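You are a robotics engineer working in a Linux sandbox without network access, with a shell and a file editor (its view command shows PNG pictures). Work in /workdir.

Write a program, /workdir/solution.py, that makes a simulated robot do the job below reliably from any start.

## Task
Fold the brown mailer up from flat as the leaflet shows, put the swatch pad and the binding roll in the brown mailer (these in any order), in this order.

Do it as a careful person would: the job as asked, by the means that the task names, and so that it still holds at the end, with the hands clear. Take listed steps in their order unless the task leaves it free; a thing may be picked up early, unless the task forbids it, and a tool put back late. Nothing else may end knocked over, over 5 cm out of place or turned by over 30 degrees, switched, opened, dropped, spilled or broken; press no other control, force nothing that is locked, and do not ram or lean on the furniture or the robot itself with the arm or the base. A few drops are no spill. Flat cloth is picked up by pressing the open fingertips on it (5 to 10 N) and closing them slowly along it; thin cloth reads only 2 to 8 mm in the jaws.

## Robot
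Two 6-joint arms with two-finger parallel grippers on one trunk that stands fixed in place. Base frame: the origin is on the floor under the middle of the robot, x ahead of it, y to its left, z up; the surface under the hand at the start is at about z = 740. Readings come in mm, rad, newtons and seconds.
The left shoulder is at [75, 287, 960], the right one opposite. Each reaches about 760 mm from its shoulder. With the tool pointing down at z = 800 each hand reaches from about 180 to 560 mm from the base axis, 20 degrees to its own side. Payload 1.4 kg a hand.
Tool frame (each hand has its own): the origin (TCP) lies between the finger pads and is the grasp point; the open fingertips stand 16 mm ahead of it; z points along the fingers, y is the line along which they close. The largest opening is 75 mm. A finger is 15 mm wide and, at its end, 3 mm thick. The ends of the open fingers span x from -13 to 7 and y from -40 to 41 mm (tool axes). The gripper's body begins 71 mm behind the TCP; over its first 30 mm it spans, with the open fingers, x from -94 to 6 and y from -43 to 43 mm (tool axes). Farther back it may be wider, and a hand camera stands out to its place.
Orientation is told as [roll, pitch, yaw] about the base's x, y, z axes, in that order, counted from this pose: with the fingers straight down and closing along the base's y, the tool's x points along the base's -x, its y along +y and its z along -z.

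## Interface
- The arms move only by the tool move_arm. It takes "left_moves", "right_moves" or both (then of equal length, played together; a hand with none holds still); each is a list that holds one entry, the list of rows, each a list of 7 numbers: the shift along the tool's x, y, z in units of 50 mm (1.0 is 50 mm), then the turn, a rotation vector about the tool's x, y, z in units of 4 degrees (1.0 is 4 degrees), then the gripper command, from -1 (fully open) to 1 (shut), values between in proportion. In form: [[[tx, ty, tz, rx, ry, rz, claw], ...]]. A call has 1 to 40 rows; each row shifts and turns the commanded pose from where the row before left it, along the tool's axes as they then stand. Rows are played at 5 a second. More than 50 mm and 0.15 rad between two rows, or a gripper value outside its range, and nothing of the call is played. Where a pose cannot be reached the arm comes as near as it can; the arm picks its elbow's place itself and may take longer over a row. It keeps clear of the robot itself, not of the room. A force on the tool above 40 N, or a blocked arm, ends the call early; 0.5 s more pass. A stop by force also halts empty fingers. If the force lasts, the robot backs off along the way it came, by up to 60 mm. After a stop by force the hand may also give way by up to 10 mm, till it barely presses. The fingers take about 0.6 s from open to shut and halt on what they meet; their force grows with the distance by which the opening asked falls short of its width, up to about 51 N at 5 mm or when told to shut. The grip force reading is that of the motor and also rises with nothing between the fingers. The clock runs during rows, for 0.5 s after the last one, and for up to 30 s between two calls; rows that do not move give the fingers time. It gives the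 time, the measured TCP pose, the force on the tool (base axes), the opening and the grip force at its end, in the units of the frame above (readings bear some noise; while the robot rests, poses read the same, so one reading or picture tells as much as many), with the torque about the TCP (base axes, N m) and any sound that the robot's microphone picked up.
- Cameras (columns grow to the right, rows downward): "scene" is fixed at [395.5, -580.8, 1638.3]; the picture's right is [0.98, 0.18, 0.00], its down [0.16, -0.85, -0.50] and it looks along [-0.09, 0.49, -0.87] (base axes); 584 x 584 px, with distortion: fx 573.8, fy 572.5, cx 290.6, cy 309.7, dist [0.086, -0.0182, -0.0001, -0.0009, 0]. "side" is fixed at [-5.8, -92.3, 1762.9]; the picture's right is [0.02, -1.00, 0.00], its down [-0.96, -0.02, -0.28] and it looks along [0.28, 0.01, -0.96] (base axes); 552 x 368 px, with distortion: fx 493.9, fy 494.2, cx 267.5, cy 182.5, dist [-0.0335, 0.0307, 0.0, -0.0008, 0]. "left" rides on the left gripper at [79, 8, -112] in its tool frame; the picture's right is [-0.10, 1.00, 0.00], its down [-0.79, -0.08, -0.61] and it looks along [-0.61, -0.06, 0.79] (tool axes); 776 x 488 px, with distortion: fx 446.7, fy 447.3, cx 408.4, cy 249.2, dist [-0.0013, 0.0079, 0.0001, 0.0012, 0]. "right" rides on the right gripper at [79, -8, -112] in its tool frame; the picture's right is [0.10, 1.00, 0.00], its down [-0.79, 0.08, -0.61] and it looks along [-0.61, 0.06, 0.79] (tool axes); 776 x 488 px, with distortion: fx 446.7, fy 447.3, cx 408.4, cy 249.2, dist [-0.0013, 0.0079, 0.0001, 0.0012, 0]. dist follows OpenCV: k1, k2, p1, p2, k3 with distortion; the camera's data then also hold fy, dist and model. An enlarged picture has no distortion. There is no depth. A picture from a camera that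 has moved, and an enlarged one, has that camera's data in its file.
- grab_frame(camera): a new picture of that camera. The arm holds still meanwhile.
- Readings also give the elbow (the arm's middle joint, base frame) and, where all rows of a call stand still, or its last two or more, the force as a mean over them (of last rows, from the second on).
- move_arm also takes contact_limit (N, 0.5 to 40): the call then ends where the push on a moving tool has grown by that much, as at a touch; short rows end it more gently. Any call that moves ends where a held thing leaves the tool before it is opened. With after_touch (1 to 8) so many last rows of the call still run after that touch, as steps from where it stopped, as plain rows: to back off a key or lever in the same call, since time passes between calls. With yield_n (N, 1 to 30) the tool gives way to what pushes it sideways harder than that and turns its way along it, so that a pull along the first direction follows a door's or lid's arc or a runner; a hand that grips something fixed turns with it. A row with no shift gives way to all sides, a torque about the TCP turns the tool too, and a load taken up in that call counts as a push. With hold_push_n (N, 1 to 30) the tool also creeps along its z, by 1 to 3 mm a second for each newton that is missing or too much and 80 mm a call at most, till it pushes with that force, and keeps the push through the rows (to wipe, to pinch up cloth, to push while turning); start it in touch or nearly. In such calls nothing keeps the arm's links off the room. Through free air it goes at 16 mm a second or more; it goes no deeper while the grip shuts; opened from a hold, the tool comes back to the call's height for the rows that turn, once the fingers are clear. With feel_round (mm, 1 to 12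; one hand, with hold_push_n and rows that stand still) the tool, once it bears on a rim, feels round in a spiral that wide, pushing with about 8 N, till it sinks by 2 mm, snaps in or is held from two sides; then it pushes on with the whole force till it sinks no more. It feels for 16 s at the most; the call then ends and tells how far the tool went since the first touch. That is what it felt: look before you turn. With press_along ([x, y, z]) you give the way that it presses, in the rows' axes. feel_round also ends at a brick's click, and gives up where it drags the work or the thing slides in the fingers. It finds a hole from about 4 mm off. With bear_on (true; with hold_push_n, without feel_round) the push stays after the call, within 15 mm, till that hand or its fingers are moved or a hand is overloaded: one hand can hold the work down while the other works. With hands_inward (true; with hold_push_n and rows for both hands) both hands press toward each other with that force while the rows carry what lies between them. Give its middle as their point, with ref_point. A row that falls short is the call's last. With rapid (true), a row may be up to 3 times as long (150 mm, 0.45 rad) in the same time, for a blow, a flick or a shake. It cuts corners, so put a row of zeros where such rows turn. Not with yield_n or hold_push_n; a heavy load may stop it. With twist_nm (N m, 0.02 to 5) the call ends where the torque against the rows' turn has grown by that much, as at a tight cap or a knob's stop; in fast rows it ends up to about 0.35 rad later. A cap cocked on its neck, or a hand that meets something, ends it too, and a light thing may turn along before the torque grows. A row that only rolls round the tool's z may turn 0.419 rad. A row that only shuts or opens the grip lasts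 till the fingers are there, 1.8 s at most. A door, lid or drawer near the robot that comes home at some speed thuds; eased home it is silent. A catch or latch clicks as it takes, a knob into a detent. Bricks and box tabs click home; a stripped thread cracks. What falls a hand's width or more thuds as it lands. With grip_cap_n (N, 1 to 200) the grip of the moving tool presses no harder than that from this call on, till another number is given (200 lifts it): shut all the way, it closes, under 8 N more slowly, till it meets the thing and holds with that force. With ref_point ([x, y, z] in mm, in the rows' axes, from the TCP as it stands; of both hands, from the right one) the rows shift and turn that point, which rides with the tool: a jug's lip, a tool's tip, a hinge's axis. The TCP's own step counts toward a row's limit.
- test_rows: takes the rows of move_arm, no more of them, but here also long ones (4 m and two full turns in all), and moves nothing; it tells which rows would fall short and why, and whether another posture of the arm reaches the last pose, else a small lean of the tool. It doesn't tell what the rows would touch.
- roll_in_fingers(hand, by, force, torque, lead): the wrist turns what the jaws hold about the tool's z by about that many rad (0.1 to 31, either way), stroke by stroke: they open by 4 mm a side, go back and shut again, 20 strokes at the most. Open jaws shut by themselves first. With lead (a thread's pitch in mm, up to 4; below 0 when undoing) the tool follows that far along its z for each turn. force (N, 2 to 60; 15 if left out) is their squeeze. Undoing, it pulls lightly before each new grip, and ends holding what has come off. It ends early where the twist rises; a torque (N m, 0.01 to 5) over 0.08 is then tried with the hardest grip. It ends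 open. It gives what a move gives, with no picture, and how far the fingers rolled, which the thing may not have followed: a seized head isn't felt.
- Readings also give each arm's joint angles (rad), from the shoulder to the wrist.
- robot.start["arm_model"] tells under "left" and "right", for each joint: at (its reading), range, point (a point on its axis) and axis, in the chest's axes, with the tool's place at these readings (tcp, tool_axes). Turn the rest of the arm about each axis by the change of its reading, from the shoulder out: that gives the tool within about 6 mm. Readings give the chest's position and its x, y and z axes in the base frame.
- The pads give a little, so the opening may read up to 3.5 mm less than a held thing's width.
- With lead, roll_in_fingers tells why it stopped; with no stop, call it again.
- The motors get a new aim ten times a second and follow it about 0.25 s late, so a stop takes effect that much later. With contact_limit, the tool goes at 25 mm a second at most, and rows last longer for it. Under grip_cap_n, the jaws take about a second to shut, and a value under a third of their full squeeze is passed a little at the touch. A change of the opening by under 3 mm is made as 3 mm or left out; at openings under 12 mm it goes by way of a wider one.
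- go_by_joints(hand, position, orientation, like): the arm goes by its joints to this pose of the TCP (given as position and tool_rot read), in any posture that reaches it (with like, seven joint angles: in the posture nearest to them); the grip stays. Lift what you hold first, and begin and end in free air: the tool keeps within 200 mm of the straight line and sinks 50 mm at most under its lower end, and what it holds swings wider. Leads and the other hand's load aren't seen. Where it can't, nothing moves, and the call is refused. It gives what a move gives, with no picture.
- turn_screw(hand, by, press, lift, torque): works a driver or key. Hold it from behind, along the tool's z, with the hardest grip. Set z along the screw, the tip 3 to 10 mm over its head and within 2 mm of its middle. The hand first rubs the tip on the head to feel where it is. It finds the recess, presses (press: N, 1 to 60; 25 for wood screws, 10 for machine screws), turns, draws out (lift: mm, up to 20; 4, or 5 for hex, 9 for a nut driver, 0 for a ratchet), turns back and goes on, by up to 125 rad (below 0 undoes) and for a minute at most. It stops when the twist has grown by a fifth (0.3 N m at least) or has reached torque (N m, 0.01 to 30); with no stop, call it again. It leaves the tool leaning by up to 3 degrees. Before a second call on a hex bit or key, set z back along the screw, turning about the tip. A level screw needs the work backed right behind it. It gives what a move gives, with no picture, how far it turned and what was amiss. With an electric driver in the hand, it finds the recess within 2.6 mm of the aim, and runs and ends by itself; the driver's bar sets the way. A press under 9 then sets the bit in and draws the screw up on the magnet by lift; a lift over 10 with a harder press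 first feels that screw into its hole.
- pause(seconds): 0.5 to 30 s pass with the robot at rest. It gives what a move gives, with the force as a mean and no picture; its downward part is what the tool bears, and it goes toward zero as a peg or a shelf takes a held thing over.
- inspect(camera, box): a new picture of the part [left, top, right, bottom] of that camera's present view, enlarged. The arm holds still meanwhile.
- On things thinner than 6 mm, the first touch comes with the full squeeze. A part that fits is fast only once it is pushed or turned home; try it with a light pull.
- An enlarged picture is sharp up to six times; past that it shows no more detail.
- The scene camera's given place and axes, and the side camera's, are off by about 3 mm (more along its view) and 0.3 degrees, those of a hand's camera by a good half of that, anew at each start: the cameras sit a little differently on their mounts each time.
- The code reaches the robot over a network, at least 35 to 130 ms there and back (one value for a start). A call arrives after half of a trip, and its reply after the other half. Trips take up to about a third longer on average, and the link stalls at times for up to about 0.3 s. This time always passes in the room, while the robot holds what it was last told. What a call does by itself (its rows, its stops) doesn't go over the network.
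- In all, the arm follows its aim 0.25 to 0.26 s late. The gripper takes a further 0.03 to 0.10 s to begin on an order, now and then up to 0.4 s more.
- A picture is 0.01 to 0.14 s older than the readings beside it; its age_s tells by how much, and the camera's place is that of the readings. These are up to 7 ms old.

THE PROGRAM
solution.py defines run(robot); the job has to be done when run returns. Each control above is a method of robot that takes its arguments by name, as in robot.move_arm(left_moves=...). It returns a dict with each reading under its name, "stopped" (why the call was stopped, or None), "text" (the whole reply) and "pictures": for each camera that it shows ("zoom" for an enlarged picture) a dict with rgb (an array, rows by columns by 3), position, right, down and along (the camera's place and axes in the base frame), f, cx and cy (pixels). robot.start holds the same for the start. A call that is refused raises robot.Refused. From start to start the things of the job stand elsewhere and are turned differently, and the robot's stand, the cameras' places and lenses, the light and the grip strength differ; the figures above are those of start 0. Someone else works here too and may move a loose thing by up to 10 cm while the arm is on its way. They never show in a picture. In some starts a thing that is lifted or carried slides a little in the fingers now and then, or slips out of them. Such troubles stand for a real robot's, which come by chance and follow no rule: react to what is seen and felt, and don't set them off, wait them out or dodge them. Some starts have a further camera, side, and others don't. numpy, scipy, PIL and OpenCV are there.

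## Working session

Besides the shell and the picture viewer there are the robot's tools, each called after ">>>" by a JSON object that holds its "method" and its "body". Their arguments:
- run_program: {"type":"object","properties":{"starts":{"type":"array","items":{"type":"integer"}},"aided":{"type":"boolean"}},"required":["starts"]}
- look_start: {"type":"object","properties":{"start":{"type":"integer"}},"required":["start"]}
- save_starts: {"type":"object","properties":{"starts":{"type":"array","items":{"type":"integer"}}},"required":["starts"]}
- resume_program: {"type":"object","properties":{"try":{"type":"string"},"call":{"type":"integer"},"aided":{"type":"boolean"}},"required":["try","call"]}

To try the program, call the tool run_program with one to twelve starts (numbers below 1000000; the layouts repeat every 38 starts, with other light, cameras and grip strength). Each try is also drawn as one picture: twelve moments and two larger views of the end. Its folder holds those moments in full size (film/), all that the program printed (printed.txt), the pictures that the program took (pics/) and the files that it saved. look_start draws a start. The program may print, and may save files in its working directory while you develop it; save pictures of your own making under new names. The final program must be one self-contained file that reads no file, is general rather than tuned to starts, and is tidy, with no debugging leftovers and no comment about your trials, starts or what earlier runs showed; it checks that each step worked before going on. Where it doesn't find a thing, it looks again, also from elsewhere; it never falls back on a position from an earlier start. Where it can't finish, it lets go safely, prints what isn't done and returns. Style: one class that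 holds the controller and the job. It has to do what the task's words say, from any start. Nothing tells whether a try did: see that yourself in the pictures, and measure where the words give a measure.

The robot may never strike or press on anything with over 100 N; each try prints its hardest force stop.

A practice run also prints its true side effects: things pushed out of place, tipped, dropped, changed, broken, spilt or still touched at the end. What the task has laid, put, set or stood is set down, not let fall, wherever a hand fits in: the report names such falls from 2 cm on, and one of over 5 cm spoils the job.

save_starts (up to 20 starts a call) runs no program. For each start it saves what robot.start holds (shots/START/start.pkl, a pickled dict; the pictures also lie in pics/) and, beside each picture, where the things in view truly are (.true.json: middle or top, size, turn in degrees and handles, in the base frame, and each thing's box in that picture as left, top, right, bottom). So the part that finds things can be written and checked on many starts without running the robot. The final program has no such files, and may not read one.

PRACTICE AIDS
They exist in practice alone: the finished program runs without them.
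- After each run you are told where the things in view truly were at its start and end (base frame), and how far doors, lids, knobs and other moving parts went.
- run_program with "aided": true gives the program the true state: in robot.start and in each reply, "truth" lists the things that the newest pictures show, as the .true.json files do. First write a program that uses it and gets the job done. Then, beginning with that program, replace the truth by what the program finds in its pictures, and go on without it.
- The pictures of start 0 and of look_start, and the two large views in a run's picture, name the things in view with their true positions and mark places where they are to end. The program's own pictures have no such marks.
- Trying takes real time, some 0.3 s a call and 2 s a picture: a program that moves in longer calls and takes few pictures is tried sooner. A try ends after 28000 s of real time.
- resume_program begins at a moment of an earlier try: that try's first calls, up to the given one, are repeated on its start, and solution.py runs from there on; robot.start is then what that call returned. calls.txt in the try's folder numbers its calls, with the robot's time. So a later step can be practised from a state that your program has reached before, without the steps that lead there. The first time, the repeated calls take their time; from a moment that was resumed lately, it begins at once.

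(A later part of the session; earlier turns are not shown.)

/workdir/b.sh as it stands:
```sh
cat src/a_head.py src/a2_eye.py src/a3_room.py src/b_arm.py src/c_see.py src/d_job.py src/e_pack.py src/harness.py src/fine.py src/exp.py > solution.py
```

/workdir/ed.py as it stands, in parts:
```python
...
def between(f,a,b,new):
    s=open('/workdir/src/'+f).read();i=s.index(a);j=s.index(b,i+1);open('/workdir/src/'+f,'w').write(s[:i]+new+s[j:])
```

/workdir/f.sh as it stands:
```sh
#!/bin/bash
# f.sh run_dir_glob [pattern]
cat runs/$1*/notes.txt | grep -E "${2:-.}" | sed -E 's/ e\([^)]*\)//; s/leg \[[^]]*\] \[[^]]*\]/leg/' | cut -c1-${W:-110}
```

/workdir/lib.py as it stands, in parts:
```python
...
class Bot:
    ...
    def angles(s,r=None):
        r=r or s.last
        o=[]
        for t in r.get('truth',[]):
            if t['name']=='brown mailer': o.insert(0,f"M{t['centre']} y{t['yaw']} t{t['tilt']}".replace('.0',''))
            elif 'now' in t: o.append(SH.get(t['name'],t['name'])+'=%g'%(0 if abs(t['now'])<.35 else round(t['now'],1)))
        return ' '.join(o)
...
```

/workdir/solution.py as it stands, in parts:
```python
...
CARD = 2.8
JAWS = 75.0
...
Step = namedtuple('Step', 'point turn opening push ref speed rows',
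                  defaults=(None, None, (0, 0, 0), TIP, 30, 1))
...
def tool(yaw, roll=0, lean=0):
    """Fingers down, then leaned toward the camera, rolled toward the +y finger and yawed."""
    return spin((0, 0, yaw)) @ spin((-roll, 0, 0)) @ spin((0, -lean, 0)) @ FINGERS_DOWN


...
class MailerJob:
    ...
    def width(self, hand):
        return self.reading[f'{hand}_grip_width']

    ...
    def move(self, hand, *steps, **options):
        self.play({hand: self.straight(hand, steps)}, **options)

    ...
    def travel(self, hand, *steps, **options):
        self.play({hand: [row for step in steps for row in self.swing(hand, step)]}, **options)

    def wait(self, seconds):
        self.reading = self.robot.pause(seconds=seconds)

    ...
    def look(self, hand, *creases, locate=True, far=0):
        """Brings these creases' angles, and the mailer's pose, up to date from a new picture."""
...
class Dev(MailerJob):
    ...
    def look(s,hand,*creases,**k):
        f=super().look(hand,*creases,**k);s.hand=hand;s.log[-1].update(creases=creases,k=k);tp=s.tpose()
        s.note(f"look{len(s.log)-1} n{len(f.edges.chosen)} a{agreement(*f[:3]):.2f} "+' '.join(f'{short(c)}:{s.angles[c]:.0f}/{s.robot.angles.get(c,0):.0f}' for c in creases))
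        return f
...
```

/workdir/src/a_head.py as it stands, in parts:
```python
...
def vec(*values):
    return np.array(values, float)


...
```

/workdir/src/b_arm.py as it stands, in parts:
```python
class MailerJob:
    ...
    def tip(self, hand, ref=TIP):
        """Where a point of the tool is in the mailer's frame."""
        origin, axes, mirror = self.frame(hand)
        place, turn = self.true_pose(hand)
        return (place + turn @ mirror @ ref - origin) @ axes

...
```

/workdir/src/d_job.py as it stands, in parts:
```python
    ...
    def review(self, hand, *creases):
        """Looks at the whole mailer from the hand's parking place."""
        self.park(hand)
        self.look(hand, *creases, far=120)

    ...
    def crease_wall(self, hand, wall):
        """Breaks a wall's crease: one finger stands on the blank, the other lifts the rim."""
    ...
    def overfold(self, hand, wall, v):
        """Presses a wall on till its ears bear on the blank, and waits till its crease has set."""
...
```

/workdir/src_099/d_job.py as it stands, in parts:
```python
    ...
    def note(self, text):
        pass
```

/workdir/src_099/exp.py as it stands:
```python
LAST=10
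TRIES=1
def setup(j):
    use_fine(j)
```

```bash
cd /workdir; W=330 ./f.sh 105_start7; W=330 ./f.sh 106_start31; W=160 ./f.sh 104_start7 | head -70
```

```text
resumed /workdir/runs/104_start7/states.pkl 2
== stage 2 at 134.1
d:u49,z7,r-2,g74/0,F-6,31,B0 -2:u55,z7,r-1,g63/1,F1,30,B0 7:u63,z6,r8,g50/0,F1,28,B0 14:u63,z7,r15,g50/0,F3,28,B0 rest 0
[157] brush: l(103,115,23) F(1,0,4) g50/0  M[5 1 1] 
d:u50,z8,r-2,g74/0,F-4,30,B0 -2:u67,z6,r0,g51/5,F3,29,B2 2:u67,z6,r4,g51/4,F5,29,B5 7:u68,z7,r9,g51/4,F6,28,B10 14:u70,z7,r17,g49/0,F7,26,B0 rest 0
EXC Trouble a move ended early (stopped in row 11 (left hand): the force on the tool passed its limit at 42 N (the readings are from after the stop); the commanded pose is now the measured one) ['trial:1831', 'move:822', 'play:1779', 'play:802']
[166] end: l(73,114,8) F(1,0,4) g75/0   
[166] end: r(-87,215,149) F(2,-1,0) g0/36   
resumed /workdir/runs/104_start31/states.pkl 2
== stage 2 at 94.6
d:u48,z4,r-2,g75/0,F1,26,B0 -2:u47,z3,r-2,g69/14,F3,27,B0 7:u47,z2,r6,g68/15,F5,28,B10 14:u47,z2,r13,g68/14,F6,25,B18 rest 2
d:u48,z4,r-2,g75/0,F-3,24,B2 -2:u49,z3,r-2,g67/17,F4,24,B2 2:u50,z2,r2,g66/11,F6,25,B7 7:u50,z2,r6,g66/10,F6,26,B12 14:u50,z2,r14,g65/13,F7,28,B21 rest 3
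d:u49,z4,r-2,g75/0,F-3,27,B1 -2:u48,z3,r-3,g68/9,F8,27,B2 2:u48,z3,r1,g68/8,F7,25,B6 7:u48,z2,r6,g67/15,F8,24,B12 14:u47,z1,r13,g67/11,F7,26,B21 rest 3
d:u46,z3,r-2,g74/0,F0,31,B2 -1:u45,z2,r-2,g69/22,F6,30,B3 2:u46,z1,r1,g69/11,F6,30,B7 7:u45,z0,r6,g68/9,F6,29,B12 14:u45,z-1,r13,g68/10,F7,29,B21 rest 3
d:u49,z4,r-2,g74/0,F-1,27,B1 -2:u49,z3,r-3,g68/6,F2,25,B3 2:u50,z3,r2,g65/16,F3,24,B9 7:u53,z2,r7,g62/19,F7,28,B15 14:u55,z3,r14,g59/12,F4,23,B22 rest 4
== stage 3 at 153.5
== stage 0 at 0.0
survey [442.5 230.5  43.4] gauge [  8.3 -12.3  -1.9] cpu 44
   saw22 roll [294 -29   0] 0.54 err[2 0 0] z756
   saw22  pad [412 -47 140] 0.52 err[ 1 -1  3] z752
   saw23 roll [292 -31   0] 0.95 err[ 0 -2  0] z756
   saw23  pad [410 -49 140] 0.72 err[-1 -3  3] z752
   saw24 roll [292 -31   0] 0.78 err[ 0 -2  0] z756
   saw24  pad [412 -49 140] 0.73 err[ 1 -3  3] z752
== stage 1 at 72.7
[73] pose [442.5 230.5  43.4] 209.7 goal [417.  205.   10.5] 1.9: r(-305,261,170) F(4,0,0) g75/0   
[73] plan 87 [21, (-180, 0, 21), array([ 532. , -109.5,    0. ])]: r(-305,261,170) F(4,0,0) g75/0   
   saw25  pad [410 -43 136] 0.82 err[-1  3 -1] z752
[90] at: r(-212,179,7) F(0,0,1) g75/0   
[92] grip: r(-212,180,7) F(0,0,1) g52/25   
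[95] over: r(-167,311,48) F(-3,-1,-1) g52/24   
[98] down: r(-167,310,6) F(-1,0,1) g52/25   
   saw26  pad [ 534 -107    4] 0.72 err[0 0 3] z752
[102] drag [417.  205.   10.5] [(array([-35. , 132. ,   3.8]), -26), (array([-90. , 130. ,   6.2]), -26)]: r(-182,296,102) F(4,2,0) g64/0   
[110] slid: l(-30,130,6) F(0,0,4) g0/39  M[19  5 11] 
[111] slid: l(-29,130,6) F(0,-1,6) g0/39  M[19  5 11] 
[112] slid: l(-29,130,6) F(-1,-1,8) g0/39  M[19  5 11] 
[116] look27 n215 a0.98 : l(-44,224,149) F(0,0,-1) g0/40   
[116] pose [431.9 215.4  21.9] 33.8 goal [417.  205.   10.5] 0.7: l(-44,224,149) F(0,0,-1) g0/40   
[116] drag [417.  205.   10.5] [(array([-35. , 132. ,   3.8]), -26), (array([-35. , 132. ,   6.2]), -26)]: l(-44,224,149) F(0,0,-1) g0/40   
[127] slid: l(-25,133,7) F(-2,-1,2) g0/39  M[3 3 3] 
[128] slid: l(-24,132,6) F(1,0,3) g0/39  M[1 3 2] 
[129] slid: l(-26,131,7) F(3,0,3) g0/39  M[-1  3  3] 
[133] look28 n195 a0.97 : l(-60,221,151) F(0,0,0) g0/39   
[133] pose [415.  205.7  13. ] 0.7 goal [417.  205.   10.5] 0.6: l(-60,221,151) F(0,0,0) g0/39   
== stage 2 at 132.9
[142] look29 n71 a0.94 : l(-91,62,85) F(0,0,1) g75/0   
[145] down -2: l(-91,68,4) F(-2,-1,29) g75/0   
[148] roll6: l(-87,66,10) F(-6,-3,30) g66/14 front=10  
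[149] roll15: l(-88,66,16) F(-6,-1,32) g66/15 front=20  
[150] roll24: l(-87,66,22) F(-6,-3,30) g64/11 front=30  
[152] roll32: l(-85,65,28) F(-4,-2,29) g63/11 front=40  
[161] look30 n230 a0.97 front:18/18: l(-70,223,151) F(2,2,1) g75/0 front=18  
[165] look31 n78 a0.95 : l(90,108,83) F(4,-1,-1) g75/0   
[168] down -2: l(86,114,7) F(-6,-1,30) g74/0   
[170] roll7: l(87,113,11) F(4,0,28) g61/15 back=11  
[171] roll16: l(86,113,15) F(1,-2,29) g54/0 back=2  
[173] look32 n104 a0.95 back:2/2: l(66,115,91) F(0,0,-2) g75/0   
[173] RETRY back: l(66,115,91) F(0,0,-2) g75/0   
[175] look33 n77 a0.94 : l(90,111,85) F(-3,1,1) g75/0   
[178] down -2: l(86,115,7) F(-6,0,31) g74/0   
[182] roll7: l(89,113,10) F(2,-1,29) g59/15 back=12  
[183] roll16: l(88,113,17) F(4,1,24) g58/15 back=23  
[185] roll26: l(86,113,22) F(5,1,25) g50/0 back=4 lid=-2  
[187] look34 n104 a0.94 back:2/4: l(65,113,91) F(2,-1,-1) g75/0   
[187] RETRY back: l(65,113,91) F(2,-1,-1) g75/0   
[189] look35 n75 a0.95 : l(88,111,85) F(-3,0,-1) g75/0   
[192] down -2: l(86,114,7) F(-4,-1,31) g74/0   
[194] roll7: l(93,112,11) F(3,0,27) g51/13 back=11  
[197] TROUBLE the mailer has moved: l(63,112,92) F(-1,1,0) g75/0 back=4 M[-18  -2   3] 
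[203] look37 n95 a0.68 back:3/4: l(-50,223,150) F(2,0,0) g75/0  M[-8 -1  1] 
[203] RETRY back: l(-50,223,150) F(2,0,0) g75/0  M[-8 -1  1] 
[207] look38 n73 a0.94 : l(100,112,85) F(2,-2,0) g75/0   
[210] down -2: l(87,118,7) F(-2,0,30) g74/0 back=2  
[212] roll7: l(83,117,11) F(3,1,28) g68/15 back=15  
[214] roll16: l(82,117,16) F(4,2,30) g67/14 back=26  
[215] roll26: l(79,118,22) F(3,2,28) g65/12 Lbe=2 back=38  
[217] roll35: l(77,120,27) F(-1,-1,34) g62/9 back=49  
[224] look39 n73 a0.95 back:16/16: l(65,113,93) F(1,0,-2) g75/0 back=16  
== stage 3 at 227.7
[234] hold: r(-26,50,8) F(-1,0,13) g0/36   
[235] look40 n150 a0.96 : l(-69,221,150) F(0,-1,0) g75/0   
[241] under: l(226,102,47) F(3,1,-2) g75/0   
[247] lift: l(-23,91,114) F(4,0,0) g75/1 back=117 Lw=5 lid=7  
[256] look41 n0 a0.61 back:63/61: l(145,151,131) F(0,0,0) g75/0 back=61 Lw=2 lid=1  
== stage 4 at 255.8
```

```bash
cd /workdir; cat ed.py; cat > /tmp/e1.py <<'EOF'
from ed import *
between('d_job.py','    def crease_wall(self, hand, wall):','    def overfold(', '''    def crease_wall(self, hand, wall):
        """Breaks a wall's crease: one finger stands on the blank, the other lifts the rim."""
        s, v, lean, height, top = (1, 113, -7, 55.5, 35) if wall == 'back' else (-1, 65, 0, 58, 32)
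        rest = np.radians(max(self.angles.get(wall, 0), 0))
        ahead, rim = 70.8 - height * np.cos(rest), height * np.sin(rest)

        def step(roll, squeeze=None, push=(0, -26), above=0, rows=3, **more):
            sin, cos = np.sin(np.radians(roll)), np.cos(np.radians(roll))
            gap = JAWS if squeeze is None else ahead * cos - 1.5 + np.sqrt(
                height ** 2 - (min(rim, 4) + ahead * sin) ** 2)
            return Step((s * (64 - ahead - above * sin), v, CARD + 2 + above * cos),
                        tool(-90, -s * roll, lean), gap - (squeeze or 0), (s * push[0], 0, push[1]),
                        (0, -s * gap / 2, 16), rows=rows, **more)

        first = np.degrees(np.arcsin(rim / 71)) + 2.5
        self.travel(hand, step(first, above=80, push=(0, 0)))
        self.look(hand)
        self.move(hand, step(first, None, (0, 0), 12), step(first, None, (0, 0), speed=4), step(first))
        self.note(f'down {first:.0f}')
        catches = 0
        for first in np.arange(first, first - 11, -1.2):
            self.move(hand, step(first), step(first, 9, rows=4), grip_cap_n=18 if rim < 3 else 12)
            self.note(f'probe{first:.1f}')
            catches += self.reading[f'{hand}_finger_force'] > 7
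            if catches == 2 + (rim > 3):
                break
        for roll in np.linspace(first, top, 5)[1:]:
            self.move(hand, step(roll, 18, (-min(3 + roll / 8, 7), -26)),
                      grip_cap_n=18 if roll < 18 and rim < 3 else 12)
            self.note(f'roll{roll:.0f}')
            if self.width(hand) < 54:
                break
        else:
            self.wait(4)
        self.move(hand, step(roll, push=(0, -6)), step(max(first, 15), push=(0, -3)),
                  step(15, push=(0, 0), above=80), grip_cap_n=200)
        self.angles[wall] = 14
        if wall == 'back':
            self.look(hand, wall)
        else:
            self.review(hand, wall)

''')
EOF
python3 /tmp/e1.py 2>&1 || (cp /tmp/e1.py e1_.py; python3 e1_.py; rm e1_.py); rm -f runs/105_start7/states.pkl runs/106_start31/states.pkl; printf 'LAST=2\ndef setup(j):\n    pass\n' > src/exp.py; sh b.sh; grep -n "def crease_wall" -A6 solution.py; W=150 ./f.sh 104_start7 | sed -n '/stage 8/,/stage 12/p' | grep -v leg
```

```text
def sub(f,old,new):
    s=open('/workdir/src/'+f).read();assert s.count(old)==1,(f,old,s.count(old));open('/workdir/src/'+f,'w').write(s.replace(old,new))
def between(f,a,b,new):
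    s=open('/workdir/src/'+f).read();i=s.index(a);j=s.index(b,i+1);open('/workdir/src/'+f,'w').write(s[:i]+new+s[j:])
1037:    def crease_wall(self, hand, wall):
1038-        """Breaks a wall's crease: one finger stands on the blank, the other lifts the rim."""
1039-        s, v, lean, height, top = (1, 113, -7, 55.5, 35) if wall == 'back' else (-1, 65, 0, 58, 32)
1040-        rest = np.radians(max(self.angles.get(wall, 0), 0))
1041-        ahead, rim = 70.8 - height * np.cos(rest), height * np.sin(rest)
1042-
1043-        def step(roll, squeeze=None, push=(0, -26), above=0, rows=3, **more):
== stage 8 at 542.1
[544] look55 n55 a0.87 : l(-15,190,102) F(0,0,1) g74/0   
[549] rim 1.8: l(-15,192,11) F(-1,10,2) g75/2   
[551] lift: l(-16,154,57) F(0,0,-2) g74/0   
[556] look56 n48 a0.65 Li:-1/-1: l(-14,212,56) F(0,-1,1) g74/0   
[556] TROUBLE the rim of the side has not come up: l(-14,212,56) F(0,-1,1) g74/0   
[561] look57 n211 a0.98 Lo:1/1: l(-69,221,150) F(2,0,0) g74/0   
[561] RETRY left outer: l(-69,221,150) F(2,0,0) g74/0   
[564] look58 n55 a0.85 : l(-13,189,100) F(-1,0,1) g74/0   
[568] rim 1.5: l(-15,192,11) F(-2,9,8) g75/2   
[570] lift: l(-14,173,53) F(0,8,4) g75/2 Lt=24 Li=21  
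[575] look59 n55 a0.68 Li:17/8: l(-15,210,54) F(-1,-1,1) g74/0 Lt=9 Li=8  
[580] TROUBLE a move ended early (stopped in row 8 (left hand): the force on the tool passed its limit at 46 N (the readings are from after the stop) 
[584] look60 n208 a0.98 Lo:1/0: l(-70,218,150) F(1,0,1) g74/0   
[584] RETRY left outer: l(-70,218,150) F(1,0,1) g74/0   
[587] look61 n61 a0.98 : l(-13,187,101) F(0,1,1) g74/0   
[591] rim 1.8: l(-15,183,13) F(0,10,2) g75/2 Lt=11 Li=10  
[593] lift: l(-15,156,58) F(0,2,0) g75/1 Lo=12 Lt=28 Li=22  
[599] look62 n56 a0.65 Li:22/9: l(-14,207,56) F(-2,-1,2) g74/0 Lo=0 Lt=12 Li=9  
[602] under: l(-16,180,32) F(2,1,-1) g75/0   
[609] up: l(-13,72,116) F(1,1,1) g75/0 Lo=75 Lt=35 Li=16  
[618] look63 n11 a0.24 Lo:69/40: l(-16,203,120) F(-1,-1,-1) g74/0 Lo=40 Lt=21 Li=10  
== stage 9 at 617.8
[623] 160,64: l(-14,160,64) F(1,2,0) g13/0 Lo=46  
[625] 128,82: l(-15,128,83) F(0,1,-1) g13/0 Lo=70 Lt=24  
[627] 101,89: l(-15,99,92) F(1,1,0) g13/0 Lo=85 Lt=26  
[628] 86,85: l(-15,86,88) F(-1,1,1) g13/0 Lo=90 Lt=33 Li=14  
[629] 76,77: l(-15,78,81) F(-2,3,2) g13/0 Lfe=101 Lt=44 Li=19 Lbe=96  
[631] 93,75: l(-13,92,80) F(2,-1,4) g13/0 Lfe=91 Lo=87 Lbe=93  
[632] 107,68: l(-13,110,71) F(-3,1,3) g13/1 Lo=69 Lt=68 Li=20  
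[633] 119,58: l(-13,123,61) F(0,1,7) g13/0 Lo=52 Lt=89 Li=19 Lbe=88  
[634] 129,47: l(-14,132,55) F(-1,7,27) g13/0 Lo=41 Lt=99 Li=12 Lbe=76 back=81  
[640] held: l(-14,138,50) F(-1,5,7) g13/0 Lo=31 Lt=104 Li=14 Lbe=78 back=85  
[641] 145,62: l(-13,147,63) F(-1,0,0) g13/0 Lo=38 Lt=74 Li=12 Lbe=79  
[643] 175,70: l(-13,176,70) F(-2,-1,1) g13/0 Lt=60 Li=10  
[646] 150,66: l(-15,166,43) F(1,2,-2) g66/0   
[648] 122,74: l(-14,137,53) F(1,1,0) g63/0 Lo=59 Lt=61 Lbe=84  
[649] 104,77: l(-15,116,61) F(2,1,0) g57/0 Lo=68 Lt=64 Lbe=86  
[650] 86,76: l(-14,98,65) F(2,1,0) g50/0 Lo=79 Lt=61 Lbe=88  
[652] 68,70: l(-14,87,60) F(1,9,6) g45/2 Lfe=103 Lo=92 Lt=65 Lbe=107  
[653] 67,59: l(-14,85,54) F(-1,4,2) g44/1 Lt=77 Li=16 Lbe=109  
[655] brush: l(-13,89,46) F(-1,0,1) g37/0 Lfe=91 Lo=88 Lt=75 Li=48 Lbe=93  
[656] 69,43: l(-15,86,40) F(1,1,3) g37/1 Lfe=94 Lo=90 Lt=78 Li=51 M[-1 -3  0] 
[658] 73,30: l(-15,88,32) F(-1,1,3) g33/1 Lfe=92 front=84 Lt=89 Li=54 Lbe=91 M[-1 -3  0] 
[659] 85,23: l(-15,94,27) F(0,1,12) g21/6 Lt=93 Li=68 M[-1 -3  0] 
[663] pinch: l(-14,93,28) F(0,6,10) g16/39 Lt=77 Li=91 M[-1 -3  0] 
[672] pinch: l(-15,97,19) F(0,2,3) g8/33 Lfe=90 Lt=68 Li=112 M[-2 -4  0] 
[673] slide26: l(-15,98,18) F(-4,1,27) g8/33  M[-2 -4  0] 
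[674] slide22: l(-17,100,17) F(-1,1,28) g8/33  M[-2 -4  0] 
[675] slide19: l(-17,100,16) F(-1,0,28) g9/32 Lt=71 Li=109 M[-2 -4  0] 
[676] slide17: l(-17,100,16) F(-1,1,29) g9/33  M[-2 -4  0] 
[678] slide15: l(-18,100,15) F(-1,0,31) g9/33 Lt=73 Li=107 M[-2 -4  0] 
[679] slide13: l(-18,100,15) F(0,1,32) g9/34 Lt=75 Li=105 M[-2 -4  0] 
[688] press14: l(-16,96,65) F(-1,1,16) g0/35 front=88 Lt=88 Li=92 back=88 M[-2 -4  0] 
[689] press22: l(-15,95,64) F(0,2,24) g0/35 Lt=94 Li=87 M[-2 -4  0] 
[693] look64 n169 a0.91 : l(-64,221,148) F(1,-1,1) g0/35 Lbe=90  
== stage 10 at 692.8
[702] hold: l(12,32,12) F(-2,3,22) g50/0  M[ 0 -4  0] 
   saw65 roll [298 -36   0] 0.34 err[ 6 -6  0] z756
   saw65  pad [ 532 -108    0] 0.83 err[-2  0 -1] z752
   saw66 roll [292 -32   0] 0.94 err[ 0 -2  0] z756
   saw66  pad [ 532 -110    0] 0.68 err[-2 -2 -1] z752
[712] look67 n51 a1.00 : r(-16,187,95) F(0,0,1) g75/0   
[716] rim -0.1: r(-25,191,9) F(-3,9,9) g75/0   
[718] lift: r(-25,178,45) F(-1,8,0) g75/1 Ro=4 Rt=13 Ri=13  
[723] look68 n58 a0.76 Ri:-0/0: r(-18,216,52) F(-2,0,0) g75/0 Ro=0 Rt=-0 Ri=0  
[723] TROUBLE the rim of the side has not come up: r(-18,216,52) F(-2,0,0) g75/0   
[728] look69 n211 a0.98 Ro:0/0: r(-70,218,153) F(-4,1,-1) g75/0   
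[728] RETRY right outer: r(-70,218,153) F(-4,1,-1) g75/0   
[731] look70 n54 a0.98 : r(-10,190,100) F(-3,0,0) g75/0   
[735] rim 0.9: r(-16,182,12) F(1,5,4) g75/1   
[737] lift: r(-16,170,53) F(-2,7,2) g75/0 Ro=6 Rt=17 Ri=15  
[742] look71 n55 a0.75 Ri:5/-1: r(-11,210,57) F(0,0,0) g75/0 Ro=0 Rt=5 Ri=-1  
[742] TROUBLE the rim of the side has not come up: r(-11,210,57) F(0,0,0) g75/0   
[748] look72 n207 a0.98 Ro:0/0: r(-70,221,151) F(-2,0,-1) g75/0   
[748] RETRY right outer: r(-70,221,151) F(-2,0,-1) g75/0   
[751] look73 n56 a0.97 : r(-10,190,99) F(2,0,0) g75/0   
[756] rim 0.6: r(-14,182,12) F(-1,6,5) g75/0   
[758] lift: r(-14,169,50) F(-1,6,1) g75/0 Ro=3 Rt=24 Ri=14  
[763] look74 n58 a0.76 Ri:11/0: r(-11,211,54) F(4,-1,-1) g75/0 Ro=0 Rt=10 Ri=0  
[767] under: r(-11,187,29) F(2,2,0) g75/0   
[774] up: r(-9,75,112) F(-3,2,0) g75/0 Ro=82 Rt=18 Ri=4  
[782] look75 n58 a0.92 Ro:45/45: r(-12,207,117) F(3,-1,-1) g75/0 Ro=45 Rt=12 Ri=1  
== stage 11 at 782.4
[788] 160,64: r(-13,165,61) F(0,1,0) g13/0 Ro=47  
[790] 128,82: r(-13,132,80) F(2,0,0) g13/0 Ro=72  
[791] 101,89: r(-12,103,90) F(-3,3,0) g13/0 Ro=90 Rt=14  
[792] 86,85: r(-12,90,85) F(-3,3,2) g13/0 Rt=32 Ri=11  
[794] 76,77: r(-12,82,77) F(-2,3,3) g13/0 Rt=54  
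[795] 93,75: r(-11,98,76) F(-4,1,3) g13/0 Ro=75 Rt=70  
[796] 107,68: r(-12,118,67) F(2,1,3) g13/0 Ro=52 Rt=92  
[798] 119,58: r(-12,132,56) F(3,0,2) g13/0 Ro=34 Rt=106  
[799] 129,47: r(-12,139,46) F(-2,1,3) g13/0 Ro=22 Rt=115 Ri=9  
[804] held: r(-12,139,46) F(0,1,2) g13/0   
[806] 145,62: r(-12,153,60) F(-4,2,0) g13/0 Ro=36 Rt=72 Ri=2  
[808] 175,70: r(-11,181,66) F(2,-1,0) g13/0 Rt=67  
[811] 150,66: r(-11,171,42) F(0,0,0) g66/0   
[813] 122,74: r(-12,143,50) F(1,-1,0) g63/0 Ro=55 Rt=70  
[814] 104,77: r(-12,121,57) F(-2,1,1) g57/0 Ro=67 Rt=72  
[816] 86,76: r(-12,100,62) F(-1,1,0) g50/0 Ro=74 Rt=78  
[817] 68,70: r(-12,86,60) F(1,1,0) g44/1 Ro=90 Rt=76  
[819] 67,59: r(-13,85,52) F(-2,1,0) g44/0 Rt=93 Ri=4  
[820] 69,43: r(-14,86,41) F(1,1,4) g37/1 Rt=99 Ri=24  
[822] 73,30: r(-12,88,34) F(2,-1,5) g32/1 Ri=42  
[824] brush: r(-11,94,28) F(0,0,0) g21/9 Rt=96 Ri=64  
[825] 85,23: r(-12,93,27) F(1,0,4) g21/9   
[829] pinch: r(-10,93,28) F(-2,5,13) g18/43 Rt=83 Ri=82  
[837] pinch: r(-14,98,13) F(0,1,4) g8/51 Rt=72 Ri=108  
[838] slide26: r(-15,98,8) F(2,-1,27) g9/27 Rt=77 Ri=104  
[847] press14: r(-9,101,66) F(2,-1,18) g0/39 Rt=86 Ri=93  
[848] press22: r(-10,101,63) F(-1,0,25) g0/39 Rt=91 Ri=89  
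[852] look76 n155 a1.00 : r(-69,220,147) F(0,0,-1) g0/39   
== stage 12 at 851.8
```

>>> {"method": "resume_program", "body": {"try": "104_start7", "call": 67, "aided": true}}

```text
start 7: the program ran to its end; ended at 226 s after 33 calls; force stops 0; side effects: none; picture: runs/107_start7/film.png
truly, at the start (base frame, mm): brown mailer middle [434.0, 243.0, 741.0], turned -45.0 degrees; swatch pad middle [412.0, -35.0, 752.0], turned -41.0 degrees; brown mailer inside top [437.0, 246.0, 743.0], turned -45.0 degrees; binding roll middle [292.0, -22.0, 756.0], turned -62.0 degrees; brown mailer left front ear middle [278.0, 268.0, 741.0], turned to -0.0 degrees (shut 90.0, open 0.0); brown mailer front wall middle [369.0, 177.0, 741.0], turned to 0.0 degrees (shut 90.0, open 0.0); brown mailer left outer wall middle [340.0, 336.0, 741.0], turned to 0.0 degrees (shut 90.0, open 0.0); brown mailer left wall top middle [317.0, 359.0, 741.0], turned to 0.0 degrees (shut 90.0, open 0.0); brown mailer left inner wall middle [294.0, 381.0, 741.0], turned to 0.0 degrees (shut 90.0, open 0.0); tray middle [389.0, -235.0, 767.0], turned -90.0 degrees; brown mailer left back ear middle [408.0, 398.0, 741.0], turned to 0.0 degrees (shut 90.0, open 0.0); brown mailer back wall middle [500.0, 309.0, 741.0], turned to -0.0 degrees (shut 90.0, open 0.0); cloth middle [380.0, -579.0, 741.0], its own corners [[245.0, -392.0, 741.0], [246.0, -752.0, 742.0], [506.0, -761.0, 741.0], [506.0, -401.0, 741.0]], 100% lying open; brown mailer right front ear middle [461.0, 87.0, 741.0], turned to -0.0 degrees (shut 90.0, open 0.0); green tag middle [555.0, -420.0, 780.0], turned -90.0 degrees; brown mailer right outer wall middle [528.0, 149.0, 741.0], turned to 0.0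 degrees (shut 90.0, open 0.0)
truly, at the end (base frame, mm): brown mailer middle [407.0, 218.0, 742.0], turned -75.0 degrees; swatch pad middle [537.0, -92.0, 752.0], turned 3.0 degrees; brown mailer inside top [411.0, 219.0, 743.0], turned -75.0 degrees; binding roll middle [292.0, -22.0, 756.0], turned -62.0 degrees; brown mailer right inner wall middle [457.0, 28.0, 742.0], turned to -0.0 degrees (shut 90.0, open 0.0); brown mailer left inner wall middle [357.0, 409.0, 742.0], turned to -0.0 degrees (shut 90.0, open 0.0); brown mailer right front ear middle [352.0, 71.0, 751.0], turned to 0.2 degrees (shut 90.0, open 0.0); brown mailer left front ear middle [287.0, 320.0, 751.0], turned to 0.1 degrees (shut 90.0, open 0.0); brown mailer right wall top middle [448.0, 59.0, 742.0], turned to 0.1 degrees (shut 90.0, open 0.0); brown mailer left wall top middle [365.0, 378.0, 742.0], turned to 0.1 degrees (shut 90.0, open 0.0); brown mailer right outer wall middle [440.0, 90.0, 742.0], turned to 0.4 degrees (shut 90.0, open 0.0); brown mailer left outer wall middle [373.0, 346.0, 742.0], turned to 0.0 degrees (shut 90.0, open 0.0); brown mailer right back ear middle [527.0, 117.0, 749.0], turned to 0.0 degrees (shut 90.0, open 0.0); brown mailer left back ear middle [462.0, 365.0, 749.0], turned to 0.4 degrees (shut 90.0, open 0.0); brown mailer front wall middle [319.0, 195.0, 751.0], turned to 18.8 degrees (shut 90.0, open 0.0); tray middle [389.0, -237.0, 767.0], turned -91.0 degrees
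truly, parts that move: brown mailer left front ear turns from 90 (shut) to 0 (open) degrees: -0 at the start, -0 to 0.2 on the way, 0.1 at the end; brown mailer front wall turns from 90 (shut) to 0 (open) degrees: 0 at the start, 0 to 40.4 on the way, 18.8 at the end; brown mailer left outer wall turns from 90 (shut) to 0 (open) degrees: 0 at the start, 0 to 1.1 on the way, 0 at the end; brown mailer left wall top turns from 90 (shut) to 0 (open) degrees: 0 at the start, 0 to 0.1 on the way, 0.1 at the end; brown mailer left inner wall turns from 90 (shut) to 0 (open) degrees: 0 at the start, 0 to 0 on the way, -0 at the end; brown mailer left back ear turns from 90 (shut) to 0 (open) degrees: 0 at the start, 0 to 6.3 on the way, 0.4 at the end; brown mailer back wall turns from 90 (shut) to 0 (open) degrees: -0 at the start, -0 to 46.3 on the way, 14.6 at the end; brown mailer right front ear turns from 90 (shut) to 0 (open) degrees: -0 at the start, -0 to 0.2 on the way, 0.2 at the end
```

>>> {"method": "resume_program", "body": {"try": "104_start31", "call": 48, "aided": true}}

```text
start 31: the program ran to its end; ended at 332 s after 81 calls; force stops 0; side effects: none; picture: runs/108_start31/film.png
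truly, at the start (base frame, mm): brown mailer middle [422.0, -22.0, 741.0], turned -70.0 degrees; swatch pad middle [375.0, -246.0, 752.0], turned -159.0 degrees; brown mailer inside top [426.0, -21.0, 743.0], turned -70.0 degrees; binding roll middle [254.0, -223.0, 756.0], turned 75.0 degrees; brown mailer right front ear middle [380.0, -175.0, 741.0], turned to -0.0 degrees (shut 90.0, open 0.0); brown mailer right wall top middle [479.0, -177.0, 741.0], turned to 0.0 degrees (shut 90.0, open 0.0); brown mailer right outer wall middle [468.0, -147.0, 741.0], turned to 0.0 degrees (shut 90.0, open 0.0); brown mailer right inner wall middle [490.0, -207.0, 741.0], turned to 0.0 degrees (shut 90.0, open 0.0); brown mailer front wall middle [335.0, -54.0, 741.0], turned to 0.0 degrees (shut 90.0, open 0.0); tray middle [389.0, -435.0, 767.0], turned -90.0 degrees; brown mailer right back ear middle [553.0, -111.0, 741.0], turned to 0.0 degrees (shut 90.0, open 0.0); brown mailer left inner wall middle [355.0, 162.0, 741.0], turned to 0.0 degrees (shut 90.0, open 0.0); door lever middle [714.0, 511.0, 1021.0], turned to -0.0 degrees (shut 0.0, open 40.0); brown mailer left wall top middle [365.0, 132.0, 741.0], turned to 0.0 degrees (shut 90.0, open 0.0); brown mailer left front ear middle [292.0, 67.0, 741.0], turned to -0.0 degrees (shut 90.0, open 0.0); brown mailer back wall middle [510.0, 10.0, 741.0], turned to -0.0 degrees (shut 90.0, open 0.0)
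truly, at the end (base frame, mm): brown mailer middle [444.0, 81.0, 742.0], turned -77.0 degrees; swatch pad middle [375.0, -246.0, 752.0], turned -159.0 degrees; brown mailer inside top [448.0, 82.0, 743.0], turned -77.0 degrees; binding roll middle [254.0, -223.0, 756.0], turned 75.0 degrees; brown mailer right front ear middle [383.0, -64.0, 748.0], turned to 0.2 degrees (shut 90.0, open 0.0); brown mailer left inner wall middle [401.0, 273.0, 742.0], turned to -0.0 degrees (shut 90.0, open 0.0); brown mailer left front ear middle [327.0, 187.0, 748.0], turned to 0.1 degrees (shut 90.0, open 0.0); brown mailer left wall top middle [408.0, 242.0, 742.0], turned to 0.2 degrees (shut 90.0, open 0.0); brown mailer right inner wall middle [487.0, -111.0, 742.0], turned to 0.0 degrees (shut 90.0, open 0.0); brown mailer right wall top middle [480.0, -80.0, 742.0], turned to -0.0 degrees (shut 90.0, open 0.0); brown mailer left outer wall middle [415.0, 211.0, 742.0], turned to 0.0 degrees (shut 90.0, open 0.0); brown mailer right outer wall middle [473.0, -48.0, 742.0], turned to -0.0 degrees (shut 90.0, open 0.0); brown mailer left back ear middle [505.0, 227.0, 747.0], turned to 0.6 degrees (shut 90.0, open 0.0); brown mailer front wall middle [354.0, 61.0, 748.0], turned to 13.5 degrees (shut 90.0, open 0.0); brown mailer right back ear middle [561.0, -24.0, 746.0], turned to -0.0 degrees (shut 90.0, open 0.0); brown mailer left lid wing middle [599.0, 232.0, 762.0], turned to 0.7 degrees (shut 90.0, open 0.0)
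truly, parts that move: brown mailer right front ear turns from 90 (shut) to 0 (open) degrees: -0 at the start, -0 to 0.4 on the way, 0.2 at the end; brown mailer right wall top turns from 90 (shut) to 0 (open) degrees: 0 at the start, 0 to 0.3 on the way, -0 at the end; brown mailer right outer wall turns from 90 (shut) to 0 (open) degrees: 0 at the start, -0.1 to 0.5 on the way, -0 at the end; brown mailer right inner wall turns from 90 (shut) to 0 (open) degrees: 0 at the start, 0 to 0.1 on the way, 0 at the end; brown mailer front wall turns from 90 (shut) to 0 (open) degrees: 0 at the start, 0 to 31.5 on the way, 13.5 at the end; brown mailer right back ear turns from 90 (shut) to 0 (open) degrees: 0 at the start, 0 to 0.1 on the way, -0 at the end; brown mailer left inner wall turns from 90 (shut) to 0 (open) degrees: 0 at the start, 0 to 0 on the way, -0 at the end; door lever turns from 0 (shut) to 40 (open) degrees: -0 at the start, -0 to -0 on the way, -0 at the end
```

```bash
cd /workdir; W=130 ./f.sh 107_start7; W=130 ./f.sh 108_start31; grep -n "rim\|lift" runs/10[0-3]*/notes.txt runs/09[5-9]*/notes.txt | grep -E "rim |lift: .*[LR]t=" | cut -c1-130 | tail -24
```

```text
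resumed /workdir/runs/104_start7/states.pkl 2
== stage 2 at 134.1
[138] look0 n68 a0.95 : l(-85,62,88) F(-2,1,-1) g75/0   
[140] down 2: l(-90,67,7) F(-3,0,27) g74/0   
[143] probe2.5: l(-83,68,7) F(-2,0,27) g60/0   
[145] probe1.3: l(-83,68,7) F(-2,-1,26) g60/0   
[147] probe0.1: l(-86,68,5) F(0,1,27) g62/1  M[ 0 -3  0] 
[154] probe-1.1: l(-87,68,5) F(-4,-1,28) g67/18  M[ 0 -3  0] 
[160] probe-2.3: l(-87,67,4) F(-3,-1,29) g67/18  M[ 0 -3  0] 
[161] roll6: l(-89,67,10) F(-6,-3,31) g66/15 front=11 M[ 0 -3  0] 
[163] roll15: l(-89,66,16) F(-5,-4,32) g66/15 front=21 M[ 0 -3  0] 
[164] roll23: l(-88,66,23) F(-6,0,30) g65/10 front=31 M[ 0 -3  0] 
[166] roll32: l(-86,66,28) F(-5,-4,32) g64/12 front=40 M[ 0 -3  0] 
[176] look1 n230 a0.97 front:19/19: l(-69,223,152) F(-2,-1,-1) g75/0 front=19  
[179] look2 n83 a0.95 : l(82,112,87) F(-3,1,0) g75/0   
[182] down 2: l(84,115,9) F(1,-1,32) g75/0   
[184] probe2.5: l(78,116,8) F(-1,0,31) g60/0   
[186] probe1.3: l(79,116,9) F(-2,-2,32) g62/6   
[198] probe0.1: l(82,116,7) F(0,-1,29) g71/17   
[210] probe-1.1: l(83,116,7) F(0,-2,30) g71/15   
[212] roll8: l(82,115,9) F(4,0,30) g70/15 back=12  
[213] roll17: l(81,116,15) F(2,0,34) g69/15 Lbe=5 back=23  
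[214] roll26: l(79,117,22) F(2,-1,37) g68/8 back=35  
[216] roll35: l(76,118,27) F(-1,0,36) g64/10 back=46  
[222] look3 n70 a0.94 back:14/15: l(64,114,91) F(0,-1,-1) g75/0 Lbe=0 back=15  
== stage 3 at 225.9
resumed /workdir/runs/104_start31/states.pkl 2
== stage 2 at 94.6
[98] look0 n60 a0.93 : l(-87,74,88) F(1,-1,1) g75/0  M[-2 -7  0] 
[101] down 2: l(-94,62,5) F(0,0,24) g75/0  M[-2 -7  0] 
[103] probe2.5: l(-86,63,4) F(-2,0,23) g60/0  M[-2 -7  0] 
[105] probe1.3: l(-89,63,4) F(-1,-2,24) g62/0  M[-3 -7  0] 
[107] probe0.1: l(-90,63,3) F(-2,-1,26) g63/0  M[-4 -7  0] 
[114] probe-1.1: l(-92,64,2) F(0,1,26) g62/4  M[-4 -7  0] 
[121] probe-2.3: l(-94,64,2) F(-3,-1,26) g67/15  M[-4 -7  0] 
[128] probe-3.5: l(-95,64,0) F(-2,-2,27) g66/16  M[-4 -7  0] 
[130] roll5: l(-93,65,7) F(-4,-3,24) g66/16 front=11 M[-4 -7  0] 
[131] roll14: l(-91,67,13) F(-7,0,23) g65/15 front=22 M[-4 -7  0] 
[132] roll23: l(-90,67,19) F(-8,0,20) g64/9 front=32 M[-4 -7  0] 
[134] roll32: l(-81,67,21) F(-4,0,16) g49/0 front=13 M[ 0 -8  0] 
[139] look1 n220 a0.97 front:12/13: l(-72,226,150) F(1,0,0) g75/0   
[139] RETRY front: l(-72,226,150) F(1,0,0) g75/0   
[143] look2 n41 a0.97 : l(-68,62,91) F(-3,2,0) g75/0   
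[146] down 12: l(-86,63,12) F(-1,0,25) g74/0   
[148] probe12.0: l(-81,63,10) F(0,0,23) g62/0   
[150] probe10.8: l(-83,63,9) F(1,-1,22) g61/0  M[-3 -2  0] 
[152] probe9.6: l(-83,63,9) F(1,0,23) g62/0  M[-4 -2  0] 
[154] probe8.4: l(-85,63,8) F(1,-1,23) g62/0 front=10 M[-5 -2  0] 
[157] probe7.2: l(-86,62,7) F(-1,-1,23) g61/0  M[-6 -2  0] 
[173] probe6.0: l(-93,63,8) F(-1,-3,26) g70/16  M[-6 -2  0] 
[185] probe4.8: l(-93,63,7) F(-3,-3,26) g70/9  M[-6 -2  0] 
[196] probe3.6: l(-94,63,6) F(-3,-2,26) g69/15  M[-6 -2  0] 
[198] roll11: l(-92,65,11) F(-4,-1,23) g68/12 front=19 M[-6 -2  0] 
[199] roll18: l(-93,65,16) F(-4,-3,24) g64/11 front=26 M[-5 -2  0] 
[201] roll25: l(-88,66,18) F(-9,1,17) g52/0 front=14 M[ 2 -3  0] 
[206] look3 n204 a0.97 front:14/14: l(-78,221,150) F(3,-1,0) g75/0   
[210] look4 n83 a0.95 : l(82,112,85) F(-4,2,-1) g75/0   
[213] down 2: l(81,109,5) F(-1,0,25) g75/0   
[215] probe2.5: l(77,110,4) F(2,-1,25) g62/0   
[217] probe1.3: l(79,111,4) F(2,-2,26) g61/0   
[219] probe0.1: l(82,111,4) F(1,-1,25) g61/0   
[221] probe-1.1: l(83,112,3) F(-1,-1,26) g60/0  M[5 0 1] 
[223] probe-2.3: l(85,112,4) F(-2,-2,26) g62/5  M[8 0 1] 
[225] probe-3.5: l(90,112,4) F(-3,0,25) g61/1  M[11  1  1] 
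[227] probe-4.7: l(94,113,4) F(-3,0,27) g60/0  M[13  2  1] 
[229] probe-5.9: l(95,114,3) F(-3,-1,27) g60/0  M[15  2  1] 
[231] probe-7.1: l(96,115,3) F(-2,0,28) g60/0  M[17  2  1] 
[233] probe-8.3: l(98,116,3) F(-3,-2,30) g59/0  M[19  3  1] 
[234] roll3: l(91,111,5) F(3,1,23) g53/0  M[19  3  1] 
[237] TROUBLE the mailer has moved: l(63,113,93) F(0,0,0) g75/0  M[17  2  1] 
[243] look6 n218 a0.96 back:-0/0: l(-85,217,149) F(1,-1,1) g75/0   
[243] RETRY back: l(-85,217,149) F(1,-1,1) g75/0   
[247] look7 n81 a0.95 : l(84,111,86) F(-5,3,-1) g75/0   
[250] down 2: l(85,112,5) F(0,1,27) g75/0   
[252] probe2.5: l(78,113,4) F(1,-1,27) g61/0   
[255] probe1.3: l(78,114,4) F(-2,-1,25) g59/0   
[266] probe0.1: l(81,113,3) F(1,-1,27) g69/16   
[278] probe-1.1: l(81,113,3) F(2,-1,26) g69/14   
[280] roll8: l(79,111,6) F(5,-1,27) g68/15 back=11 Lbe=5  
[281] roll17: l(72,111,9) F(2,-1,24) g53/0 back=2 Lbe=1  
[284] look8 n100 a0.86 back:1/2: l(66,115,90) F(0,-1,-1) g75/0   
[284] RETRY back: l(66,115,90) F(0,-1,-1) g75/0   
[286] look9 n85 a0.95 : l(84,113,88) F(-4,2,1) g75/0   
[289] down 3: l(84,113,5) F(1,-1,27) g74/0   
[291] probe3.4: l(78,113,5) F(0,-1,27) g60/0   
[293] probe2.2: l(79,113,4) F(2,-1,27) g62/0   
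[295] probe1.0: l(78,113,4) F(0,-1,26) g60/0 back=0  
[307] probe-0.2: l(82,114,3) F(1,-2,28) g69/14   
[318] probe-1.4: l(81,113,2) F(2,0,26) g69/15   
[320] roll8: l(80,111,6) F(5,-1,26) g68/15 back=12 Lbe=3  
[323] roll17: l(82,110,11) F(4,0,24) g60/12 back=22 Lbe=8  
[324] roll26: l(81,108,15) F(6,-1,22) g56/9 back=31  
[326] roll35: l(72,110,16) F(4,1,20) g46/0 back=10 Lbe=1 M[-6  0  1] 
[328] look10 n61 a0.90 back:10/10: l(72,115,90) F(2,-2,-1) g75/0   
== stage 3 at 332.4
runs/099_start3/notes.txt:34:rim 0.4(-22,195,9)r9 F(-2,7,8) g75/0 o0 t-0 i-0 fe87 be90 F88 B88 
runs/099_start3/notes.txt:42:rim 0.4(-22,196,9)r9 F(1,7,8) g75/0 o0 t2 i2 fe87 be90 F88 B88 
```

```bash
cd /workdir; cat > e1_.py <<'EOF'
from ed import *
between('d_job.py','    def crease_wall(self, hand, wall):','    def overfold(', '''    def crease_wall(self, hand, wall):
        """Breaks a wall's crease: one finger stands on the blank, the other lifts the rim."""
        s, v, lean, height, top = (1, 113, -7, 55.5, 35) if wall == 'back' else (-1, 65, 0, 58, 33)
        rest = np.radians(max(self.angles.get(wall, 0), 0))
        ahead, rim = 69.8 - height * np.cos(rest), height * np.sin(rest)

        def step(roll, squeeze=None, push=(0, 0), above=0):
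            sin, cos = np.sin(np.radians(roll)), np.cos(np.radians(roll))
            gap = JAWS if squeeze is None else ahead * cos - 1.5 + np.sqrt(
                height ** 2 - (min(rim, 4) + ahead * sin) ** 2)
            return Step(vec(s * (64 - ahead - above * sin), v, CARD + 2 + above * cos) + offset,
                        tool(-90, -s * roll, lean), gap - (squeeze or 0),
                        (-s * push[0], 0, -push[1]), (0, -s * gap / 2, 16), rows=3)

        def standing():
            return self.tip(hand, (0, -s * self.width(hand) / 2, 16))

        def regulated(down):
            return down + np.clip(31 - self.reading[f'{hand}_wrist_force'][2], -5, 5)

        first, offset = np.degrees(np.arcsin(rim / 71)) + 2.5, np.zeros(3)
        self.travel(hand, step(first, above=80))
        self.look(hand)
        spot = step(first).point
        for _ in range(4):
            self.move(hand, step(first, above=12), step(first)._replace(speed=4),
                      step(first, None, (0, 22)))
            self.note(f'down {first:.0f} {standing()}')
            miss = (spot - standing()) * (1, 1, 0)
            if abs(miss[0]) < 2.5 and abs(miss[1]) < 6:
                break
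            self.move(hand, step(first), step(first, above=12))
            offset += 0.8 * miss
        down, catches = regulated(22), 0
        for first in np.arange(first, first - 11, -1.2):
            self.move(hand, step(first, None, (0, down)), step(first, 9, (0, down)),
                      step(first, 9, (0, down)), grip_cap_n=20 if rim < 3 else 14)
            self.note(f'probe{first:.1f} {standing()}')
            catches += self.reading[f'{hand}_finger_force'] > 7
            if catches == 2 + (rim > 3) or abs(standing() - spot)[0] > 7:
                break
        for roll in np.linspace(first, top, 6)[1:] if catches else ():
            down = regulated(down)
            self.move(hand, step(roll, 18, (min(3 + roll / 8, 6), down)),
                      grip_cap_n=min(22.5 - roll / 4, 21 if rim < 3 else 16))
            self.note(f'roll{roll:.0f} {standing()}')
            if self.width(hand) < 54:
                break
            first = roll
        self.wait(4)
        self.move(hand, step(first, None, (0, 6)), step(15, None, (0, 3)), step(15, above=80),
                  grip_cap_n=200)
        self.angles[wall] = 14
        self.look(hand, wall) if wall == 'back' else self.review(hand, wall)

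''')
EOF
python3 e1_.py; rm -f runs/107_start7/states.pkl runs/108_start31/states.pkl; sh b.sh
```

```text
(no output)
```

>>> {"method": "resume_program", "body": {"try": "104_start31", "call": 48, "aided": true}}

```text
start 31: the program ran to its end; ended at 204 s after 53 calls; force stops 1, the hardest at 40 N; side effects: none; picture: runs/109_start31/film.png
truly, at the start (base frame, mm): brown mailer middle [422.0, -22.0, 741.0], turned -70.0 degrees; swatch pad middle [375.0, -246.0, 752.0], turned -159.0 degrees; brown mailer inside top [426.0, -21.0, 743.0], turned -70.0 degrees; binding roll middle [254.0, -223.0, 756.0], turned 75.0 degrees; brown mailer right front ear middle [380.0, -175.0, 741.0], turned to -0.0 degrees (shut 90.0, open 0.0); brown mailer right wall top middle [479.0, -177.0, 741.0], turned to 0.0 degrees (shut 90.0, open 0.0); brown mailer right outer wall middle [468.0, -147.0, 741.0], turned to 0.0 degrees (shut 90.0, open 0.0); brown mailer right inner wall middle [490.0, -207.0, 741.0], turned to 0.0 degrees (shut 90.0, open 0.0); brown mailer front wall middle [335.0, -54.0, 741.0], turned to 0.0 degrees (shut 90.0, open 0.0); tray middle [389.0, -435.0, 767.0], turned -90.0 degrees; brown mailer right back ear middle [553.0, -111.0, 741.0], turned to 0.0 degrees (shut 90.0, open 0.0); brown mailer left inner wall middle [355.0, 162.0, 741.0], turned to 0.0 degrees (shut 90.0, open 0.0); door lever middle [714.0, 511.0, 1021.0], turned to -0.0 degrees (shut 0.0, open 40.0); brown mailer left wall top middle [365.0, 132.0, 741.0], turned to 0.0 degrees (shut 90.0, open 0.0); brown mailer left front ear middle [292.0, 67.0, 741.0], turned to -0.0 degrees (shut 90.0, open 0.0); brown mailer back wall middle [510.0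, 10.0, 741.0], turned to -0.0 degrees (shut 90.0, open 0.0)
truly, at the end (base frame, mm): brown mailer middle [422.0, 77.0, 742.0], turned -78.0 degrees; swatch pad middle [375.0, -246.0, 752.0], turned -159.0 degrees; brown mailer inside top [426.0, 77.0, 743.0], turned -78.0 degrees; binding roll middle [254.0, -223.0, 756.0], turned 75.0 degrees; brown mailer right front ear middle [360.0, -68.0, 750.0], turned to 0.4 degrees (shut 90.0, open 0.0); brown mailer left inner wall middle [381.0, 269.0, 742.0], turned to -0.0 degrees (shut 90.0, open 0.0); brown mailer left front ear middle [307.0, 183.0, 750.0], turned to 0.6 degrees (shut 90.0, open 0.0); brown mailer right inner wall middle [463.0, -116.0, 742.0], turned to 0.0 degrees (shut 90.0, open 0.0); brown mailer left wall top middle [388.0, 238.0, 742.0], turned to 0.3 degrees (shut 90.0, open 0.0); brown mailer right wall top middle [456.0, -85.0, 742.0], turned to 0.0 degrees (shut 90.0, open 0.0); brown mailer right outer wall middle [450.0, -53.0, 742.0], turned to 0.2 degrees (shut 90.0, open 0.0); brown mailer left outer wall middle [394.0, 206.0, 742.0], turned to 0.0 degrees (shut 90.0, open 0.0); brown mailer right back ear middle [538.0, -30.0, 748.0], turned to 0.4 degrees (shut 90.0, open 0.0); brown mailer left back ear middle [484.0, 221.0, 747.0], turned to 0.2 degrees (shut 90.0, open 0.0); brown mailer front wall middle [333.0, 58.0, 750.0], turned to 17.6 degrees (shut 90.0, open 0.0); brown mailer right lid wing middle [625.0, 4.0, 767.0], turned to 0.2 degrees (shut 90.0, open 0.0)
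truly, parts that move: brown mailer right front ear turns from 90 (shut) to 0 (open) degrees: -0 at the start, -0 to 0.5 on the way, 0.4 at the end; brown mailer right wall top turns from 90 (shut) to 0 (open) degrees: 0 at the start, 0 to 0.3 on the way, 0 at the end; brown mailer right outer wall turns from 90 (shut) to 0 (open) degrees: 0 at the start, 0 to 0.6 on the way, 0.2 at the end; brown mailer right inner wall turns from 90 (shut) to 0 (open) degrees: 0 at the start, 0 to 0.1 on the way, 0 at the end; brown mailer front wall turns from 90 (shut) to 0 (open) degrees: 0 at the start, -0.1 to 41.1 on the way, 17.6 at the end; brown mailer right back ear turns from 90 (shut) to 0 (open) degrees: 0 at the start, 0 to 0.4 on the way, 0.4 at the end; brown mailer left inner wall turns from 90 (shut) to 0 (open) degrees: 0 at the start, 0 to 0 on the way, -0 at the end; door lever turns from 0 (shut) to 40 (open) degrees: -0 at the start, -0 to -0 on the way, -0 at the end
```

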